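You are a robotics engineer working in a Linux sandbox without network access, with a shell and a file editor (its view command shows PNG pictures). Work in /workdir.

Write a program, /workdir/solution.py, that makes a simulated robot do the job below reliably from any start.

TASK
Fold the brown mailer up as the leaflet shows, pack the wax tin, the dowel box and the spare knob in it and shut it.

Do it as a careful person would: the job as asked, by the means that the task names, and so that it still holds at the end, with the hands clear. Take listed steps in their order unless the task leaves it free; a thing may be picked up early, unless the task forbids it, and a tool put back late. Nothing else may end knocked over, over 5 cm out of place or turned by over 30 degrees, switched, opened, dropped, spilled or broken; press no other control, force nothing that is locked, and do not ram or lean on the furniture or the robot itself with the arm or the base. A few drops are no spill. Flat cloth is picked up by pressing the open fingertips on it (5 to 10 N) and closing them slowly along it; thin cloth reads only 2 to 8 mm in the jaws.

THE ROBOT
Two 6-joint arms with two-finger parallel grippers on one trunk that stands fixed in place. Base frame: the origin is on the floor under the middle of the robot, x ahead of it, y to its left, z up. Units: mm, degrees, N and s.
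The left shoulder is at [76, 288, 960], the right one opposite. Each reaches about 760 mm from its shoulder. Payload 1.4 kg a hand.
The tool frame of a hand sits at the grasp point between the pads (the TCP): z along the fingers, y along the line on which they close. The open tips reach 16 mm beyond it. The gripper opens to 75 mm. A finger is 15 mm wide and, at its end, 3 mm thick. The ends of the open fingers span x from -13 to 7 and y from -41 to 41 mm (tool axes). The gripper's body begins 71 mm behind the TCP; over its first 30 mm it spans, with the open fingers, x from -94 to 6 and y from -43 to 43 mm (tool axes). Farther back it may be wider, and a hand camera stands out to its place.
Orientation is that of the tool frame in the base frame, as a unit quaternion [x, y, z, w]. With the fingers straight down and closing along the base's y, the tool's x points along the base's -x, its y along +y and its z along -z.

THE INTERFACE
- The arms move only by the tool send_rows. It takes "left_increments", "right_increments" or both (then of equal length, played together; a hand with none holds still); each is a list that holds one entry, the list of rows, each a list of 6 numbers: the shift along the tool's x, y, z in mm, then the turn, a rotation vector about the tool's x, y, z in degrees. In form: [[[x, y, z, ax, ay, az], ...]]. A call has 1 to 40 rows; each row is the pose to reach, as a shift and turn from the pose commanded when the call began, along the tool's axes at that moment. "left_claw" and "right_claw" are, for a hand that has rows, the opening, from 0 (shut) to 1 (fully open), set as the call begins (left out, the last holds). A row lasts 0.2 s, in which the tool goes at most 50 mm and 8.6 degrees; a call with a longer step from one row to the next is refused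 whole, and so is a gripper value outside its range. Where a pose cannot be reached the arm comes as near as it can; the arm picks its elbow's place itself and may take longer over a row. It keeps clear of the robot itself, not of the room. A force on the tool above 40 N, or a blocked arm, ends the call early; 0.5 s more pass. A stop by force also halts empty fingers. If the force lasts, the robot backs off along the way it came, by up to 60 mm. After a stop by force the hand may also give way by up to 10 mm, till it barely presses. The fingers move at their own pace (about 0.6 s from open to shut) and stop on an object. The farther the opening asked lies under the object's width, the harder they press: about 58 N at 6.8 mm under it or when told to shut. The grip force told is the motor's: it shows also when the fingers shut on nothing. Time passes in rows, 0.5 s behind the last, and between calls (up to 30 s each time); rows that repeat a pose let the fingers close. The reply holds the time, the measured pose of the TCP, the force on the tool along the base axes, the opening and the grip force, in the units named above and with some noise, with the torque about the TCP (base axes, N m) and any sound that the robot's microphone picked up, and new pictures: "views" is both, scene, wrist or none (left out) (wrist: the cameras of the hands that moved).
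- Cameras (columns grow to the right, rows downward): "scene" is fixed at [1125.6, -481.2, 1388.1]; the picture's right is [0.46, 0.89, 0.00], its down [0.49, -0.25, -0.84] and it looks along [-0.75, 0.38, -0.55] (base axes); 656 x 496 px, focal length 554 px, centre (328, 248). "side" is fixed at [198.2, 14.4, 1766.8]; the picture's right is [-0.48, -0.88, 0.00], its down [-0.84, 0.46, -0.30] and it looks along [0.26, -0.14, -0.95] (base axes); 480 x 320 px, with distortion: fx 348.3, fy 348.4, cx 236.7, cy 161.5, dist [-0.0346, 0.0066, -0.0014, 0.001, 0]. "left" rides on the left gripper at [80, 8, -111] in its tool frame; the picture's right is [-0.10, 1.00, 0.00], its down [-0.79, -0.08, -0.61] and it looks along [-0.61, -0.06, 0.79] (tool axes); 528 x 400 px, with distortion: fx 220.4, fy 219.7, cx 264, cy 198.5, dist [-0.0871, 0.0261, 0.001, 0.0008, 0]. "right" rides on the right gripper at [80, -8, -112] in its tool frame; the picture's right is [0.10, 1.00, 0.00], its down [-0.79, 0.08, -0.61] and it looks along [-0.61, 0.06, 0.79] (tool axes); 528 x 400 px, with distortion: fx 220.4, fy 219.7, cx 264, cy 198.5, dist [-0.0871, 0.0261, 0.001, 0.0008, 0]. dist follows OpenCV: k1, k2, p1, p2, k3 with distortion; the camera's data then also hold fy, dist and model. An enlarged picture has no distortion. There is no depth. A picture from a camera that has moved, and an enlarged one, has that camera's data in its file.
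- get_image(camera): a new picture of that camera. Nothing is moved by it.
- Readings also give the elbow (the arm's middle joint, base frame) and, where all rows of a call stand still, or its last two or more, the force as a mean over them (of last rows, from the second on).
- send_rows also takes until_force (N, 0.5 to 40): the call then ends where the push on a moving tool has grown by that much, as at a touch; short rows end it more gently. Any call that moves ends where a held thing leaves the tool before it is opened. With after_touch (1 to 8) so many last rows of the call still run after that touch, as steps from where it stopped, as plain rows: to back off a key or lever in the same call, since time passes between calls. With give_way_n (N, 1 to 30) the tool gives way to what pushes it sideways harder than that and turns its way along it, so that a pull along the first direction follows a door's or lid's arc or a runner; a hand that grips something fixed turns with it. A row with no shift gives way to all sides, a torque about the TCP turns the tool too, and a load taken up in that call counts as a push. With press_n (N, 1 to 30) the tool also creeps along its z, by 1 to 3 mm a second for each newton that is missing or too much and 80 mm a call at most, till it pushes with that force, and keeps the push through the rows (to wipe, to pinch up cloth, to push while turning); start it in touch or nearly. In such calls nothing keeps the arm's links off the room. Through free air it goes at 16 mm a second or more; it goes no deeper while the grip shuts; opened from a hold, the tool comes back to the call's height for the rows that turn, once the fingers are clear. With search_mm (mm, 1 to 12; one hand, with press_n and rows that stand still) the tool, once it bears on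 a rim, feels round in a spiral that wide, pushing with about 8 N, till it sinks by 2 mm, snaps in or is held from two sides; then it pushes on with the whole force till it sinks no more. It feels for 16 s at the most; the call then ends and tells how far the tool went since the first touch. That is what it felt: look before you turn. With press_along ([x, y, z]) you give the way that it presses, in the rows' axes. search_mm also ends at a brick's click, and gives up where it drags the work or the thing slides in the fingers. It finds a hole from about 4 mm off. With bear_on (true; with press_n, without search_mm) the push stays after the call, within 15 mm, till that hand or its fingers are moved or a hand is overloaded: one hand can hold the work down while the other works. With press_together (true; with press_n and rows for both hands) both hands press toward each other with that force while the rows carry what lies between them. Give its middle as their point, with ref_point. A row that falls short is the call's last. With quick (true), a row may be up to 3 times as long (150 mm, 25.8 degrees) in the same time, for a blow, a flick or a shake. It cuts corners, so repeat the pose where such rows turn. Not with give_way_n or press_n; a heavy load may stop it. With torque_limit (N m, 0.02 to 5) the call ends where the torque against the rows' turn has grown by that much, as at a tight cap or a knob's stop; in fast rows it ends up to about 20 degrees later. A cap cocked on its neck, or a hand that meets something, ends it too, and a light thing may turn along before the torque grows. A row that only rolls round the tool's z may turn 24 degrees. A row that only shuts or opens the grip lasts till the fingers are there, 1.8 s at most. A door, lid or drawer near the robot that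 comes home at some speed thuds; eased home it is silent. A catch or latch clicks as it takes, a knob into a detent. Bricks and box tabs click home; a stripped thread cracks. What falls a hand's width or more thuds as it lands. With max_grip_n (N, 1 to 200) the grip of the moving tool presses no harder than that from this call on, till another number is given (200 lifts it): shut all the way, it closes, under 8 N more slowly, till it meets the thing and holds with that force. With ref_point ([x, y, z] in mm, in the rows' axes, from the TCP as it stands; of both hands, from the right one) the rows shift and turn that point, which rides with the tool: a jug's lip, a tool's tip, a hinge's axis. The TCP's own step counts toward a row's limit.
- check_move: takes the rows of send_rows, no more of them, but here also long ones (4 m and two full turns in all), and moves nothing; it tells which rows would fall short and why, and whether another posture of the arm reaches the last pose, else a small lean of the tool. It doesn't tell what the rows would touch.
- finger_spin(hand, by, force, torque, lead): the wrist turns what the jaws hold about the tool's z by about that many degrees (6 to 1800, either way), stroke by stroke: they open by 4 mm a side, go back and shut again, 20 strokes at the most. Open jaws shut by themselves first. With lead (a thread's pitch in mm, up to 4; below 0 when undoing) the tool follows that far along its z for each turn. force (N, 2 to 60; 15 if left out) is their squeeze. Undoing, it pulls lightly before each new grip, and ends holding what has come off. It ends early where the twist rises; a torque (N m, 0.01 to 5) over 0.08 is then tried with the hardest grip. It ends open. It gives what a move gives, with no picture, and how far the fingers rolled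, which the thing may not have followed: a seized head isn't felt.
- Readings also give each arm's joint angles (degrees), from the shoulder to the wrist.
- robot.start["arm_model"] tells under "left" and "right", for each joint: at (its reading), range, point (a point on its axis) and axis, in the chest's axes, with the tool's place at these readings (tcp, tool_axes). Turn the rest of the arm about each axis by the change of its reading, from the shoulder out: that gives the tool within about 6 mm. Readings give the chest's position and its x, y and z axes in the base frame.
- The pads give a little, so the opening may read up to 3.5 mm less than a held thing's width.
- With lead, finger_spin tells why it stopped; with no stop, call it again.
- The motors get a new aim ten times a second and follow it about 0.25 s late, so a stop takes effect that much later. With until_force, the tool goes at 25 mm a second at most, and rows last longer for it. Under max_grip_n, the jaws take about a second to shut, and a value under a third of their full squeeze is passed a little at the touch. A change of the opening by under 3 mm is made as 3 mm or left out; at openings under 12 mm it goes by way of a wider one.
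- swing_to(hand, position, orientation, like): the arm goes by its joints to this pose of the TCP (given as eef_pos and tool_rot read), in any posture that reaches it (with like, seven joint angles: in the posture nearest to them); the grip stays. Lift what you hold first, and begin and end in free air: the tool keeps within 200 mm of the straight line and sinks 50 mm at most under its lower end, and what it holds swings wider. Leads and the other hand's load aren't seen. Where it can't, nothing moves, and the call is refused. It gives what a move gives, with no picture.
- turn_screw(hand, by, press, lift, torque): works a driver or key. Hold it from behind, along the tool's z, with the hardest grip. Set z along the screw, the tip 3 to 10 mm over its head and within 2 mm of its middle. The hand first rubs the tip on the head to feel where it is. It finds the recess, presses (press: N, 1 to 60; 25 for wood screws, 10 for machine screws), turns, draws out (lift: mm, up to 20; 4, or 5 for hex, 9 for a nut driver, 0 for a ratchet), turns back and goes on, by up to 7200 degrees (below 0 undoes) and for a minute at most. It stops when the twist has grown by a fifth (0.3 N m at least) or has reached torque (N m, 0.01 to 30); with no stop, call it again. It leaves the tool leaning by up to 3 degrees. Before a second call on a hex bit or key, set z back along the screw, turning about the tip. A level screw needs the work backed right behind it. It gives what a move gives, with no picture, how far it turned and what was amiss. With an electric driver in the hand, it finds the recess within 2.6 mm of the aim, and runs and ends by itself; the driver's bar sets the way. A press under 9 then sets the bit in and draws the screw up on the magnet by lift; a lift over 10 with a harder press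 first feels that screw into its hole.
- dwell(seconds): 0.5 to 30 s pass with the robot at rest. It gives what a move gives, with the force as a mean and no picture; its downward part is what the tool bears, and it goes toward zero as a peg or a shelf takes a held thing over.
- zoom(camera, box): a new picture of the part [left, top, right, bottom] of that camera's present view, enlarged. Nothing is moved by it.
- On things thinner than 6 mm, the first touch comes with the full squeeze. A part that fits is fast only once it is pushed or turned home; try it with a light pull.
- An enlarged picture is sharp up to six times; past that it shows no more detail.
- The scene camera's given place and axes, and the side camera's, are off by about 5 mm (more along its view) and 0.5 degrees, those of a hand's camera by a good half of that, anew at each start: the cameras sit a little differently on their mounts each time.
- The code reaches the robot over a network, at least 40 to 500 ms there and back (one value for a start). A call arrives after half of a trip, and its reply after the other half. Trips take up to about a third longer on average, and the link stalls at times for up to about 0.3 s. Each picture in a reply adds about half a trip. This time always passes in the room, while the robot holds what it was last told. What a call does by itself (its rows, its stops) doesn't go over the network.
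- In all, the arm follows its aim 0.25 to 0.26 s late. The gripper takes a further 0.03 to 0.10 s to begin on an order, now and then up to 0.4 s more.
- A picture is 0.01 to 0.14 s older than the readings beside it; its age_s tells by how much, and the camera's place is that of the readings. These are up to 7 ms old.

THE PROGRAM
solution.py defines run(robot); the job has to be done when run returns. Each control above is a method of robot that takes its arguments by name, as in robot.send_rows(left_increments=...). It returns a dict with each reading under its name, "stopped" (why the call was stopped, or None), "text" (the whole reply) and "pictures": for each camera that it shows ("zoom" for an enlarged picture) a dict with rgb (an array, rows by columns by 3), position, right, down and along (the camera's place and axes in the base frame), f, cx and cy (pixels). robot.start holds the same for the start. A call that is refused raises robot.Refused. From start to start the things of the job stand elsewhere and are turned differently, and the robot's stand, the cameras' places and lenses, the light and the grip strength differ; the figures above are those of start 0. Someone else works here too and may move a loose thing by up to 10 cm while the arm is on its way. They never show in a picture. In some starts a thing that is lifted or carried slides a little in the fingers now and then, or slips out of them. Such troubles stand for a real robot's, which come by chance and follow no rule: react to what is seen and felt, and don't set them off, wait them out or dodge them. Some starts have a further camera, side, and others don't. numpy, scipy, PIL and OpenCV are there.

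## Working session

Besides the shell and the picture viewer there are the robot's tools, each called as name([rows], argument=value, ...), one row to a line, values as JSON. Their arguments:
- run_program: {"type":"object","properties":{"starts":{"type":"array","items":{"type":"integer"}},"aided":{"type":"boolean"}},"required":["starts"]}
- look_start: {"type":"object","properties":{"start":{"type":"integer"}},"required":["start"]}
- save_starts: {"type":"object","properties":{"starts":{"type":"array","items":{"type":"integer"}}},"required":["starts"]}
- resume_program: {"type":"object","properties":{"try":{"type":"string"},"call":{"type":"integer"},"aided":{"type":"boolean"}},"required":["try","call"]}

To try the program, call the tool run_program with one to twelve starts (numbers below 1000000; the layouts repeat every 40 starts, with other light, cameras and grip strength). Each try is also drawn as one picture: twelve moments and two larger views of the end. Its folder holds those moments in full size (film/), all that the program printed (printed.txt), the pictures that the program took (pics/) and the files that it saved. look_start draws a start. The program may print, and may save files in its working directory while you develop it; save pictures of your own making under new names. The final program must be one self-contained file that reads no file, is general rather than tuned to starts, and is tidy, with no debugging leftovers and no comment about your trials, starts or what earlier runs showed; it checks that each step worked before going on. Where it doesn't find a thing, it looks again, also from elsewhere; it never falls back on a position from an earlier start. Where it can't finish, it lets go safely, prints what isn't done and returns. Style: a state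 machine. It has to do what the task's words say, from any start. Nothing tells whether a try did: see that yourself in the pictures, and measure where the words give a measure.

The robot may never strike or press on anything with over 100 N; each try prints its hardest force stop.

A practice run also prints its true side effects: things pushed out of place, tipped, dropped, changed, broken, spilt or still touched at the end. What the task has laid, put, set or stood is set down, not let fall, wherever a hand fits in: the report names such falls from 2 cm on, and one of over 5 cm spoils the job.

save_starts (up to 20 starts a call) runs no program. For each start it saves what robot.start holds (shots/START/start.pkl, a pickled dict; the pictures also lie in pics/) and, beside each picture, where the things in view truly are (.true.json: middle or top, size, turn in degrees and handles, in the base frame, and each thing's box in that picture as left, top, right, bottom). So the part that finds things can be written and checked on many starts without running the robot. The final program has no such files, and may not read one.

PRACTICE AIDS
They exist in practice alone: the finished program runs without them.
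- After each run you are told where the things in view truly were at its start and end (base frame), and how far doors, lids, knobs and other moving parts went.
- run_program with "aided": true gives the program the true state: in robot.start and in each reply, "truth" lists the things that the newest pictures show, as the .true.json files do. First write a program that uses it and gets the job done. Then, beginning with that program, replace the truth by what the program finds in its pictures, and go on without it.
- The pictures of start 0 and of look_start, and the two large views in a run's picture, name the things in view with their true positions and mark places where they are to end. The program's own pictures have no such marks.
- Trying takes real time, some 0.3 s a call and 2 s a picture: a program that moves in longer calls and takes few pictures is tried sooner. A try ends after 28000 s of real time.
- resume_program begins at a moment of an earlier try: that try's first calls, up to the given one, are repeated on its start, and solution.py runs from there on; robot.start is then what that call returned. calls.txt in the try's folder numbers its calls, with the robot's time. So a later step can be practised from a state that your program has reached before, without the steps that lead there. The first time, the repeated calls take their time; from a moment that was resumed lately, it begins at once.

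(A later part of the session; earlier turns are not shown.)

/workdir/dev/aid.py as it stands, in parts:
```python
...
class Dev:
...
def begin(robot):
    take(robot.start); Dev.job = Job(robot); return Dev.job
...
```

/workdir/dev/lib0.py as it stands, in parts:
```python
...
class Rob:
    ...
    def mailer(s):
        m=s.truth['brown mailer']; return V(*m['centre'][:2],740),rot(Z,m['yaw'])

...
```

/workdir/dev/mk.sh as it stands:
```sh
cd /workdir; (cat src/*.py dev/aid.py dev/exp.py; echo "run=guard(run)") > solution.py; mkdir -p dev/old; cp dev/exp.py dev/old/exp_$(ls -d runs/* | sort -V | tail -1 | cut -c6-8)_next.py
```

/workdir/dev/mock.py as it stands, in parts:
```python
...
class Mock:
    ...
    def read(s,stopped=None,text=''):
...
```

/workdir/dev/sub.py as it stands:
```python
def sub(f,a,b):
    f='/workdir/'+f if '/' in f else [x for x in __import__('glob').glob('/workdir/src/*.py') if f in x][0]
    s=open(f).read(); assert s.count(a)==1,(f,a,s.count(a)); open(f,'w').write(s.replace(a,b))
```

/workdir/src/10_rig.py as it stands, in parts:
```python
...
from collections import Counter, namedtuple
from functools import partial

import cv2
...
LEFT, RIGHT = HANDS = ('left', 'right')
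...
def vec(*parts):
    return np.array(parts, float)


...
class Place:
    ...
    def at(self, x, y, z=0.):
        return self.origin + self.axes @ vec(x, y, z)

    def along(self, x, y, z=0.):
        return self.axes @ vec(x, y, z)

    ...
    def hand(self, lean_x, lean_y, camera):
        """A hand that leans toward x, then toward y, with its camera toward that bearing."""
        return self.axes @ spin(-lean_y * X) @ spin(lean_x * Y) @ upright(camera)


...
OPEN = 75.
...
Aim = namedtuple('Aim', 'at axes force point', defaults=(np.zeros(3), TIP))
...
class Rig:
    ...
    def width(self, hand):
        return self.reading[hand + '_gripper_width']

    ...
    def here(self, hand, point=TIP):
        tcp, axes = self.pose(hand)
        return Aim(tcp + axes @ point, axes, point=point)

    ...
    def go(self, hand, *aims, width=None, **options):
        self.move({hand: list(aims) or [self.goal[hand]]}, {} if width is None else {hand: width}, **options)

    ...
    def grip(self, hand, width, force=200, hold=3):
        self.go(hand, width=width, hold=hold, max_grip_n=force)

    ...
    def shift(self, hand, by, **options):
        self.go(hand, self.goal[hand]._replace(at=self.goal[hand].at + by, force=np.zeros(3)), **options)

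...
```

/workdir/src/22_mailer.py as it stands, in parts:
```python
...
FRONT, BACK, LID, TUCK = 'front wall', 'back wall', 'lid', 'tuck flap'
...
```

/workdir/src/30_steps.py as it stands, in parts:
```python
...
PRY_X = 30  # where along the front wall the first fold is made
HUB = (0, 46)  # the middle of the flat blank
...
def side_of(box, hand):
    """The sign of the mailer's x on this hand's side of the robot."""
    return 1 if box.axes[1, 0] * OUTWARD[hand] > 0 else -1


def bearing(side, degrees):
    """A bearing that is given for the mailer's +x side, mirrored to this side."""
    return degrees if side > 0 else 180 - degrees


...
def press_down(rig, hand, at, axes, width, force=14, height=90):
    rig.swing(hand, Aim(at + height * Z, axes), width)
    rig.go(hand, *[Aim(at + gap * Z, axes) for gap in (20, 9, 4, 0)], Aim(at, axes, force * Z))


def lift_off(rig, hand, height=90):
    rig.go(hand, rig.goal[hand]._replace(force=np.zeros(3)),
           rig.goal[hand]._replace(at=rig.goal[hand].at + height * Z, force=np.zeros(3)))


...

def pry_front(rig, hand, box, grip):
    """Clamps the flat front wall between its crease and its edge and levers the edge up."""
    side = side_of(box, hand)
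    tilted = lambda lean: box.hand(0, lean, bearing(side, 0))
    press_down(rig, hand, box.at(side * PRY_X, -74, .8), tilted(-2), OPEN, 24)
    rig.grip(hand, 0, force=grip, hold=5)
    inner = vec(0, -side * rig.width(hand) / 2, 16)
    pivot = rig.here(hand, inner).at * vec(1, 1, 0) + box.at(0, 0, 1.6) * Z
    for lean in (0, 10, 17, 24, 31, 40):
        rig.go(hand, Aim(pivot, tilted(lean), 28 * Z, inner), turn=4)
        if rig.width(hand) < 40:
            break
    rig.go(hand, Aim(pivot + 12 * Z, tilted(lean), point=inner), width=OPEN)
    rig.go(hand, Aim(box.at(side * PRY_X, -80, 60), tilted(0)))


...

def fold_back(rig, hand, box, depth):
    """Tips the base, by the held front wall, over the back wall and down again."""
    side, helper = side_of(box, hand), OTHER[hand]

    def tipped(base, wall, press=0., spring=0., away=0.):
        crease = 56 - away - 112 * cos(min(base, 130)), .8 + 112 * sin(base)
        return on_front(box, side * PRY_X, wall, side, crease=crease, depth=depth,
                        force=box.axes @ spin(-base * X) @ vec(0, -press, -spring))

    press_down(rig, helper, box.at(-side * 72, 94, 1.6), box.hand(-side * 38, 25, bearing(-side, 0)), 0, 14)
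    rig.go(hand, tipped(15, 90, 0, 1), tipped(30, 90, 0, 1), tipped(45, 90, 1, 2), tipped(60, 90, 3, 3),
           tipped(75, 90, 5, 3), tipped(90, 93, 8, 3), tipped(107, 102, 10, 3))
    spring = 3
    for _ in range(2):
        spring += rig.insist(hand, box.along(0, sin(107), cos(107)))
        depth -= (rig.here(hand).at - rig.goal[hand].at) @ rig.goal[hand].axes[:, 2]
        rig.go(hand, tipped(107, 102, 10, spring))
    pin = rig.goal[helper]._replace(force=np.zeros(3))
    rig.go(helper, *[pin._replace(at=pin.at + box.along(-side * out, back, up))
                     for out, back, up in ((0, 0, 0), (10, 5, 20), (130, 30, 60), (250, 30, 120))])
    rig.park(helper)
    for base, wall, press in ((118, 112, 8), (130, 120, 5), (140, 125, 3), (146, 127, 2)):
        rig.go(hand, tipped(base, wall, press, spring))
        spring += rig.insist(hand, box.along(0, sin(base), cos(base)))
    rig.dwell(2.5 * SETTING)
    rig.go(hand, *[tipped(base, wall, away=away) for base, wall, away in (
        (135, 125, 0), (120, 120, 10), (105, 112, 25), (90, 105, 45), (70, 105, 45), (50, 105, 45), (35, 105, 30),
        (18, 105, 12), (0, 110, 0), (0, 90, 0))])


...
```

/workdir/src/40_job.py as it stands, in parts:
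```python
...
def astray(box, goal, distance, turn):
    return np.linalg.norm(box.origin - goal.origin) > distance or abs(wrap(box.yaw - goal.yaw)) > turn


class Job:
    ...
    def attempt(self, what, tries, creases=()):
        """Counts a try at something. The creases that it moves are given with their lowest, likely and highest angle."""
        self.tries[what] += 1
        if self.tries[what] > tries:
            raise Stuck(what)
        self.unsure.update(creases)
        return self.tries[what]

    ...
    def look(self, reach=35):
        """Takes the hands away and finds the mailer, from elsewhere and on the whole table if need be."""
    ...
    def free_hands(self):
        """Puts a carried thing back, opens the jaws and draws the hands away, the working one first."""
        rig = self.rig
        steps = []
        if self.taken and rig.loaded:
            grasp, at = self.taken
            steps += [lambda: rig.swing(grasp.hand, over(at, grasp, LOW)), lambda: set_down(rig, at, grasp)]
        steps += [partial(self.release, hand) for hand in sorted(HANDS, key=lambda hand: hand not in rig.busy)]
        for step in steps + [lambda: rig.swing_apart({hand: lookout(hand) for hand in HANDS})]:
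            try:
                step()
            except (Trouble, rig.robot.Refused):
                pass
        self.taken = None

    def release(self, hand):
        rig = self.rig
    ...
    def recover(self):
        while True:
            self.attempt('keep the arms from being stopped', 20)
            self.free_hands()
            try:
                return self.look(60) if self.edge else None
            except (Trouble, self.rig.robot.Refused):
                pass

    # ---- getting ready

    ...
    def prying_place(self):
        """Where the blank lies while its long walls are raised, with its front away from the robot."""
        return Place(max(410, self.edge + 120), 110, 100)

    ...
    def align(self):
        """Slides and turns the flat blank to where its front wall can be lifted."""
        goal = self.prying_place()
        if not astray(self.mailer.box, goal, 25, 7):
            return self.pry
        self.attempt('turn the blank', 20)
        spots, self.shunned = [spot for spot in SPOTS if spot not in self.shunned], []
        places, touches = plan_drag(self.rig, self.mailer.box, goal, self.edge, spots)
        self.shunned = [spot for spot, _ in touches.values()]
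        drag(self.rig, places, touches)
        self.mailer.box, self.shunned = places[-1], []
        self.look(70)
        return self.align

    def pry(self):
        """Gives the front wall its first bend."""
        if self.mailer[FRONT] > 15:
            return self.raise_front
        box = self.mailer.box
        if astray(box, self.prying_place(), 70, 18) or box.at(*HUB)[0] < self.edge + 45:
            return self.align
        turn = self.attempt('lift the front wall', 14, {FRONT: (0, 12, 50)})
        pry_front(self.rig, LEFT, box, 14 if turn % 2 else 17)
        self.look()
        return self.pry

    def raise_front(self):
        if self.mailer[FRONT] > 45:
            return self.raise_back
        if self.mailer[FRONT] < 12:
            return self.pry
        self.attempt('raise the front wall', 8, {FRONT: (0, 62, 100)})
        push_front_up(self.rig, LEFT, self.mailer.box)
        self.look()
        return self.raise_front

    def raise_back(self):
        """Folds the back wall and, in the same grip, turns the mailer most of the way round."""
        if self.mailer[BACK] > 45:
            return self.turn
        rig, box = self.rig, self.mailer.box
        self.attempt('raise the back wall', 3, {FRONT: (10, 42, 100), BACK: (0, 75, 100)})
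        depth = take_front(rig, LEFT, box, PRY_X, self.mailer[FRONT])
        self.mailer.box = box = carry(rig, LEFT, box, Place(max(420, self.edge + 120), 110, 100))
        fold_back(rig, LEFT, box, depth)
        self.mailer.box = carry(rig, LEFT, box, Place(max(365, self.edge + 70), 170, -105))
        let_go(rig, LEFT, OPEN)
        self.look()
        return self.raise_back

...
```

```bash
cd /workdir; cat > dev/p3.py <<'EOF'
from sub import sub
s=open('/workdir/src/30_steps.py').read()
a=s.index('def pry_front('); b=s.index('def fold_back(')
s=s[:a]+'''def span_front(rig, hand, box, lean, press, grip):
    """Stands one finger on the base and closes the other on the front wall's edge.

    Returns what gives the aims that lean the hand back about the standing finger.
    """
    side = side_of(box, hand)
    tilted = lambda lean: box.hand(0, lean, bearing(side, 0))
    press_down(rig, hand, box.at(side * PRY_X, -74, .8), tilted(lean), OPEN, press)
    rig.grip(hand, 0, force=grip, hold=5)
    inner = vec(0, -side * rig.width(hand) / 2, 16)
    pivot = rig.here(hand, inner).at * vec(1, 1, 0) + box.at(0, 0, 1.6) * Z
    return lambda lean, press=0, up=0: Aim(pivot + up * Z, tilted(lean), press * Z, inner)


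def pry_front(rig, hand, box, grip):
    """Levers the edge of the flat front wall up, till it slips off the finger."""
    leaned = span_front(rig, hand, box, -2, 24, grip)
    with suppress(Trouble):  # the jolt of that can stop the arm
        for lean in (0, 10, 17, 24, 31, 40):
            rig.go(hand, leaned(lean, 28), turn=4)
            if rig.width(hand) < 40:
                break
    rig.shift(hand, 12 * Z, width=OPEN)
    rig.go(hand, leaned(0, up=60))


def push_front_up(rig, hand, box):
    """Folds the half raised front wall over between the jaws, or levers it higher if it is too low for that."""
    leaned = span_front(rig, hand, box, 0, 21, 7)
    with suppress(Trouble):
        rig.go(hand, leaned(2, 24), leaned(25, 24), turn=4)
        if rig.width(hand) > 30:
            rig.go(hand, leaned(56, 24), turn=4, hold=4)
        else:
            rig.go(hand, leaned(38, 24), max_grip_n=16, width=0, turn=4, hold=4)
    if rig.width(hand) > 30:
        rig.shift(hand, 12 * Z, width=OPEN)
        rig.go(hand, leaned(0, up=80))
    else:
        tip, level = rig.here(hand), leaned(0).axes
        rig.go(hand, Aim(tip.at + 3 * Z, tip.axes), Aim(tip.at + 3 * Z, level))
        rig.go(hand, Aim(tip.at + box.along(0, -6, 20), level), width=45)
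        lift_off(rig, hand, 50)


'''+s[b:]
open('/workdir/src/30_steps.py','w').write(s)
sub('10_', "from functools import partial\n", "from contextlib import suppress\nfrom functools import partial\n")
s=open('/workdir/src/40_job.py').read()
a=s.index('    def pry(self):'); b=s.index('    def raise_back(self):')
s=s[:a]+'''    def raise_front(self):
        """Gives the flat front wall its first bend, and then folds it up."""
        box, front = self.mailer.box, self.mailer[FRONT]
        if front > 45:
            return self.raise_back
        if astray(box, self.prying_place(), 85, 18) or box.at(*HUB)[0] < self.edge + 25:
            return self.align
        if front < 14:
            turn = self.attempt('lift the front wall', 14, {FRONT: (0, 12, 50)})
            pry_front(self.rig, LEFT, box, 14 if turn % 2 else 17)
        else:
            self.attempt('raise the front wall', 8, {FRONT: (0, 62 if front > 22 else 28, 100)})
            push_front_up(self.rig, LEFT, box)
        self.look()
        return self.raise_front

'''+s[b:]
s=s.replace("return self.pry\n","return self.raise_front\n")
open('/workdir/src/40_job.py','w').write(s)
sub('40_', """            try:
                step()
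            except (Trouble, rig.robot.Refused):
                pass
""", """            with suppress(Trouble, rig.robot.Refused):
                step()
""")
sub('40_', """            try:
                return self.look(60) if self.edge else None
            except (Trouble, self.rig.robot.Refused):
                pass
""", """            with suppress(Trouble, self.rig.robot.Refused):
                return self.look(60) if self.edge else None
""")
EOF
cd dev; python3 p3.py; cd ..; cat > dev/exp.py <<'EOF'
def run(robot):
    Dev.override = False
    begin(robot).run()
EOF
sh dev/mk.sh; grep -h "thing .* 1 " runs/08*/log.txt runs/073*/log.txt | awk '{print}' | wc -l; cat src/22_mailer.py
```

```text
114


# ------------------------------------------------------------------ seeing the mailer

FRONT, BACK, LID, TUCK = 'front wall', 'back wall', 'lid', 'tuck flap'
FRONT_EAR, BACK_EAR, WING, OUTER, TOP, INNER = 'front ear', 'back ear', 'wing', 'outer wall', 'wall top', 'inner wall'
Panel = namedtuple('Panel', 'parent pivot axis outline')


def cut_panels():
    """The blank's panels, each with its crease. Those that come in pairs are named with their side."""
    def both_sides(half):
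        return [(x, y) for x, y in half] + [(-x, y) for x, y in half[::-1]]

    corner = [(61.3 + 22 * cos(angle), 247.2 + 22 * sin(angle)) for angle in range(0, 91, 18)]
    notch = [(11 * cos(angle), 11 * sin(angle) - 109.3) for angle in (0, 45, 80)]
    ear = [(93.4, 57.7), (143, 57.7), (145.5, 60.5), (145.5, 92), (120, 106), (93.4, 108.5)]
    wing = [(87.4, 216), (133.4, 200), (133.4, 165), (130, 152), (122, 139), (112, 125.5), (100, 115.5), (87.4, 111)]
    panels = {'base': Panel(None, None, None, both_sides([(95.7, -56), (95.7, 56)])),
              FRONT: Panel('base', -56 * Y, -X, both_sides([(93.4, -56), (93.4, -109.3)] + notch)),
              BACK: Panel('base', 56 * Y, X, both_sides([(93.4, 56), (93.4, 110.1)])),
              LID: Panel(BACK, 110.1 * Y, X, both_sides([(87.4, 110.1), (87.4, 219.6)])),
              TUCK: Panel(LID, 219.6 * Y, X, both_sides([(83.3, 219.6)] + corner))}
    for side in (1, -1):
        for name, parent, outline in (
                (FRONT_EAR, FRONT, [(x, -y) for x, y in ear]), (BACK_EAR, BACK, ear), (WING, LID, wing),
                (OUTER, 'base', [(95.7, -56), (149.8, -56), (149.8, 56), (95.7, 56)]),
                (TOP, (OUTER, side), [(149.8, -54), (154.6, -54), (154.6, 54), (149.8, 54)]),
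                (INNER, (TOP, side), [(154.6, -53.5), (207.7, -51), (207.7, 51), (154.6, 53.5)])):
            panels[name, side] = Panel(parent, side * outline[0][0] * X, -side * Y, [(side * x, y) for x, y in outline])
    return panels


class Blank:
    """The flat blank as the cameras need it: a map of its panels and points along their edges."""

    CORNER = vec(-215, -115)

    def __init__(self, spacing=7):
        self.panels = cut_panels()
        self.index = {name: k for k, name in enumerate(self.panels)}
        self.moves = np.eye(len(self.panels))  # which panel goes along with which crease
        self.map = np.full((780, 860), -1, np.int16)
        edges = []
        for k, panel in enumerate(self.panels.values()):
            if panel.parent:
                self.moves[k] += self.moves[self.index[panel.parent]]
            outline = np.array(panel.outline, np.float32)
            cv2.fillPoly(self.map, [np.rint((outline - self.CORNER) * 2).astype(np.int32)], k)
            turning = np.sign(cv2.contourArea(outline, oriented=True))
            for start, end in zip(outline, np.roll(outline, -1, 0)):
                count, (dx, dy) = round(np.linalg.norm(end - start) / spacing), turning * unit(end - start)
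                edges += [(k, *(start + (end - start) * (n + .5) / count), 0, dy, -dx, 0) for n in range(count)]
        edges = np.array(edges)
        self.owners, self.points, self.outward = edges[:, 0].astype(int), edges[:, 1:4], edges[:, 4:]

    def panel_at(self, points):
        cells = np.clip((points[..., :2] - self.CORNER) * 2 + .5, 0, (859, 779)).astype(int)
        return self.map[cells[..., 1], cells[..., 0]]


BLANK = Blank()
Edges = namedtuple('Edges', 'owners points pixels across scale bare')
SLACK = vec(1, 1, 1, .15, .15, .15)  # how far off a calibrated camera may be


class Mailer:
    """What is known of the mailer: x, y and yaw of its base, then the angle of each crease."""

    def __init__(self):
        self.state = np.zeros(2 + len(BLANK.panels))

    def __getitem__(self, crease):
        return self.state[2 + BLANK.index[crease]]

    def __setitem__(self, crease, angle):
        self.state[2 + BLANK.index[crease]] = angle

    @property
    def box(self):
        return Place(*self.state[:3])

    @box.setter
    def box(self, place):
        self.state[:3] = *place.origin[:2], wrap(place.yaw)

    def frames(self):
        """The axes and the origin of the blank's frame, as each panel has carried it along."""
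        axes, origins = [self.box.axes], [self.box.at(0, 0, .8)]
        for panel, angle in zip(list(BLANK.panels.values())[1:], self.state[3:]):
            parent, turn = BLANK.index[panel.parent], spin(panel.axis * angle)
            axes.append(axes[parent] @ turn)
            origins.append(origins[parent] + axes[parent] @ (panel.pivot - turn @ panel.pivot))
        return np.array(axes), np.array(origins)

    def points(self):
        """Points along the panels' edges and on their faces."""
        axes, origins = self.frames()
        points, owners = np.r_[BLANK.points, BLANK.points - 25 * BLANK.outward], np.tile(BLANK.owners, 2)
        keep = np.r_[np.ones(len(BLANK.owners), bool), (BLANK.panel_at(points) == owners)[len(BLANK.owners):]]
        return (origins[owners] + np.einsum('nij,nj->ni', axes[owners], points))[keep]

    @staticmethod
    def cast(frames, eye, rays):
        """The panel that each ray meets first, or -1, and at what depth."""
        axes, origins = frames
        start, local = np.einsum('kij,ki->kj', axes, eye - origins)[:, None], rays @ axes
        depth = -start[..., 2] / (local[..., 2] + 1e-12)
        met = BLANK.panel_at(start + local * depth[..., None]) == np.arange(len(axes))[:, None]
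        depth = np.where(met & (depth > 0), depth, np.inf)
        return np.where(np.isfinite(depth.min(0)), depth.argmin(0), -1), depth.min(0)

    def shadow(self, sight, spacing=20):
        """Points spread over the mailer as it looks from the sight's side, with weight 1, and around it, with -1."""
        way = unit(self.box.origin - sight.position)
        right = unit(np.cross(way, X))
        span = around(0, 320, spacing)
        eye = self.box.origin - 1e4 * way
        rays = self.box.origin + grid(span, span) @ np.array([right, np.cross(way, right)]) - eye
        panel, depth = self.cast(self.frames(), eye, rays)
        depth = np.where(panel >= 0, depth, minimum_filter(depth.reshape(len(span), -1), 3).ravel())
        near = np.isfinite(depth)
        return eye + rays[near] * depth[near, None], np.where(panel[near] >= 0, 1., -1.)

    def edges(self, sight, frames):
        """The points on the panels' edges that the sight should show. Bare ones have no card behind them."""
        owners = BLANK.owners
        axes = frames[0][owners]
        points = frames[1][owners] + np.einsum('nij,nj->ni', axes, BLANK.points)
        outward, normal = np.einsum('nij,nj->ni', axes, BLANK.outward), axes[:, :, 2]
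        pixels, toward = sight.project(points), points - sight.position
        along = sight.project(points + np.cross(normal, outward)) - pixels
        across = along[:, ::-1] * (1, -1) / (np.linalg.norm(along, axis=1, keepdims=True) + 1e-9)
        across *= np.sign(((sight.project(points + outward) - pixels) * across).sum(1, keepdims=True))
        depth = toward @ sight.axes[:, 2]
        facing = abs((toward * normal).sum(1)) / np.linalg.norm(toward, axis=1)
        seen = np.flatnonzero((depth > 40) & (facing > .15) & (pixels > 3).all(1)
                              & (pixels < np.array(sight.tint.shape[::-1]) - 4).all(1))
        owners, points, normal, pixels, across, depth = (
            values[seen] for values in (owners, points, normal, pixels, across, depth))
        scale = sight.lens[0, 0] / depth
        probe = across * np.maximum(2, 2 * scale)[:, None]
        panel, met = self.cast(frames, sight.position, sight.rays(np.r_[pixels - probe / 2, pixels + probe]))
        (inner, outer), (inner_depth, _) = np.split(panel, 2), np.split(met, 2)
        stands_out = (outer < 0) | (abs((frames[0][outer, :, 2] * normal).sum(1)) < cos(20))
        seen = ((inner == owners) | (inner_depth > depth - 1)) & stands_out
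        rim = .8 * normal * np.sign(((sight.project(points + normal) - pixels) * across).sum(1, keepdims=True))
        points = points + rim * (outer < 0)[:, None]
        return Edges(owners[seen], points[seen], sight.project(points[seen]), across[seen], scale[seen], outer[seen] < 0)


def trace(sight, edges, reach):
    """For each edge point: how far off across it the picture has its edge, how clearly, and whether it is hidden."""
    reach = int(max(2, reach * np.median(edges.scale)))
    width = max(3, reach // 3)
    steps = np.arange(-reach - width - 1, reach + width + 2)
    along = edges.across[:, None, ::-1] * (1, -1) * max(1.5, width / 2)
    line = edges.pixels[:, None] + edges.across[:, None] * steps[:, None]
    tint, light = (sample(image, np.array([line - along, line, line + along]), -2.).mean(0)
                   for image in (sight.tint, sight.light))

    def sides(profile):
        windows = np.lib.stride_tricks.sliding_window_view(profile, width, 1).mean(2)
        return windows[:, :-width - 1], windows[:, width + 1:]

    (tint_in, tint_out), (light_in, light_out) = sides(tint), sides(light)
    robot = ((tint_out < GREY_TINT) & (light_out < -.35)) | (light_out < -1.5)
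    contrast = np.where(edges.bare[:, None], (tint_in - tint_out) / CARD_TINT,
                        abs(light_in - light_out) / .2 * (tint_out > CARD_TINT / 2))
    contrast = contrast * ((tint_in > CARD_TINT / 2) & ~robot)
    inner, peak, outer = contrast[:, :-2], contrast[:, 1:-1], contrast[:, 2:]
    steps = np.arange(-reach, reach + 1)
    clarity = np.minimum(peak, 1) * ((peak >= inner) & (peak >= outer)) * np.exp(-.5 * (steps / reach) ** 2)
    best = np.arange(len(clarity)), clarity.argmax(1)
    fraction = .5 * (inner - outer)[best] / np.minimum((inner - 2 * peak + outer)[best], -1e-6)
    hidden = (tint_in[:, 1] < GREY_TINT) | robot[:, -2]
    return steps[best[1]] + np.clip(fraction, -.5, .5), clarity[best], hidden


def agreement(mailer, sights, reach=2.5):
    """Edge by edge, how well the sights bear the mailer out (about -1 to 1), and the panel that it belongs to."""
    frames, votes, owners = mailer.frames(), [np.zeros(0)], [np.zeros(0, int)]
    for sight in sights:
        edges = mailer.edges(sight, frames)
        if len(edges.owners):
            _, clarity, hidden = trace(sight, edges, reach)
            clear = ramp(clarity, .15, .55)
            votes.append(np.where(edges.bare, 2 * clear - 1, clear - .3)[~hidden])
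            owners.append(edges.owners[~hidden])
    return np.concatenate(votes), np.concatenate(owners)


def cover(mailer, sights):
    """The area of card that the mailer covers in the sights, less that of table, in square mm."""
    axes, origins = mailer.frames()
    corners = [origins[k] + np.array(panel.outline) @ axes[k, :, :2].T for k, panel in enumerate(BLANK.panels.values())]
    area = 0
    for sight in sights:
        mask = np.zeros(sight.card.shape, np.uint8)
        for outline in corners:
            cv2.fillPoly(mask, [np.clip(sight.project(outline) * 8, -2e4, 2e4).astype(np.int32)], 1, shift=3)
        scale = sight.lens[0, 0] / np.linalg.norm(origins[0] - sight.position)
        area += cv2.mean(sight.card, mask)[0] * cv2.countNonZero(mask) / scale ** 2
    return area


def misfit(mailer, sight, reach):
    """The offsets of the edges in pixels, their weights, and how they go with the mailer's state and the camera's."""
    axes, origins = frames = mailer.frames()
    edges = mailer.edges(sight, frames)
    if not len(edges.owners):
        return np.zeros(0), np.zeros(0), np.zeros((0, len(mailer.state) + 6))
    offsets, clarity, _ = trace(sight, edges, reach)
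    pull = np.stack([((sight.project(edges.points + axis) - edges.pixels) * edges.across).sum(1)
                     for axis in (X, Y, Z)], 1)
    turning = lambda pivot: np.cross(edges.points - pivot, pull) * RAD
    slopes = [pull[:, 0], pull[:, 1], turning(origins[0]) @ Z]
    for k, panel in list(enumerate(BLANK.panels.values()))[1:]:
        slopes.append(turning(origins[k] + axes[k] @ panel.pivot) @ axes[k] @ panel.axis * BLANK.moves[edges.owners, k])
    spread = np.maximum(.5, max(.5, reach / 3) * edges.scale)
    weights = ramp(clarity, .2, .7) * np.where(edges.bare, 1, .5)
    return offsets / spread, weights, np.c_[np.array(slopes).T, -pull, -turning(sight.position)] / spread[:, None]


def fit(mailer, sights, spread, slack, reaches):
    """Draws the mailer, and the cameras as far as their slack lets them, to the edges in the sights.

    Spread is the doubt in each part of the mailer's state. Returns the information on all that was fitted.
    """
    size = len(mailer.state)
    prior = 1 / np.r_[spread, np.tile(slack, len(sights))] ** 2
    moved = np.zeros(len(prior))
    for reach in reaches:
        parts = [misfit(mailer, sight, reach) for sight in sights]
        offsets, weights, slopes = (np.concatenate(values) for values in zip(*parts))
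        slopes = np.c_[slopes[:, :size], block_diag(*[part[2][:, size:] for part in parts])]
        step = np.zeros(len(prior))
        for tolerance in (4, 3, 2, 1.5, 1.5, 1.5):
            trust = weights / (1 + ((offsets - slopes @ step) / tolerance) ** 2) ** 2 / 5
            information = slopes.T @ (slopes * trust[:, None])
            step = np.linalg.solve(information + np.diag(prior), slopes.T @ (trust * offsets) - prior * moved)
        moved += step
        mailer.state += step[:size]
        for sight, by in zip(sights, step[size:].reshape(-1, 6)):
            sight.nudge(by)
    return information


def find_roughly(mailer, sights, reach, turn):
    """Puts the mailer where, within that reach and turn, it covers the card best."""
    evidence = []
    for sight in sights:
        points, weights = mailer.shadow(sight)
        evidence.append((sight, sight.card, mailer.box.local(points), weights))
    while max(reach, 3 * turn) > 8:
        step, (x, y, yaw) = min(14, max(reach, 3 * turn) / 5), mailer.state[:3]
        mailer.box, _ = sweep(evidence, around(x, reach, step), around(y, reach, step), around(yaw, turn, step / 2))
        reach, turn = step, step / 2


def aim_roughly(mailer, sight, turn):
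    """Turns the sight, by so much at most about each axis, so that the mailer covers the card best."""
    points, weights = mailer.shadow(sight, 14)
    turns = grid(*[around(0, turn, 1.5)] * 3)
    turned = sight.position + (points - sight.position) @ Rotation.from_rotvec(turns, degrees=True).as_matrix()
    sight.nudge(np.r_[0, 0, 0, turns[np.argmax(sample(sight.card, sight.project(turned)) @ weights)]])


def find_crease(mailer, sights, crease, low, high):
    """Sets the crease to the angle between low and high that the sights bear out best."""
    length = 160 if crease in (BACK, LID) else 50
    angles = np.linspace(low, high, 2 + int((high - low) * RAD * length / 4.5))
    scores = []
    for mailer[crease] in angles:
        scores.append(agreement(mailer, sights, 3)[0].sum() + cover(mailer, sights) / 50)
    mailer[crease] = angles[np.argmax(scores)]


def find_anywhere(mailer, sights, slack):
    """Searches the table for the mailer, whose creases are known. Its outline looks alike from several sides."""
    found = []
    for yaw in range(0, 360, 60):
        trial, views = copy.deepcopy(mailer), [copy.copy(sight) for sight in sights]
        trial.box = Place(420, 0, yaw)
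        find_roughly(trial, views, 280, 30)
        fit(trial, views, doubt(30, .1), slack, (16, 10, 6, 4))
        found.append((agreement(trial, views)[0].sum(), trial.box))
    mailer.box = max(found, key=lambda pair: pair[0])[1]


def doubt(place, creases):
    return np.r_[place, place, place / 3, np.full(len(BLANK.panels) - 1, creases)]


def track(mailer, sights, reach, creases):
    """Finds the mailer within that reach of where it is thought to be, and these creases within their ranges.

    Returns how well the sights then agree with it.
    """
    for reach in (reach, 15) if creases else (reach,):
        find_roughly(mailer, sights, reach, reach / 3)
        fit(mailer, sights, doubt(15, 1), SLACK, (8, 5, 3))
        for crease, span in creases.items():
            find_crease(mailer, sights, crease, *span)
    fit(mailer, sights, doubt(10, 4), SLACK, (5, 3, 2, 2))
    votes, _ = agreement(mailer, sights)
    return votes.sum() / (len(votes) + 20)
```

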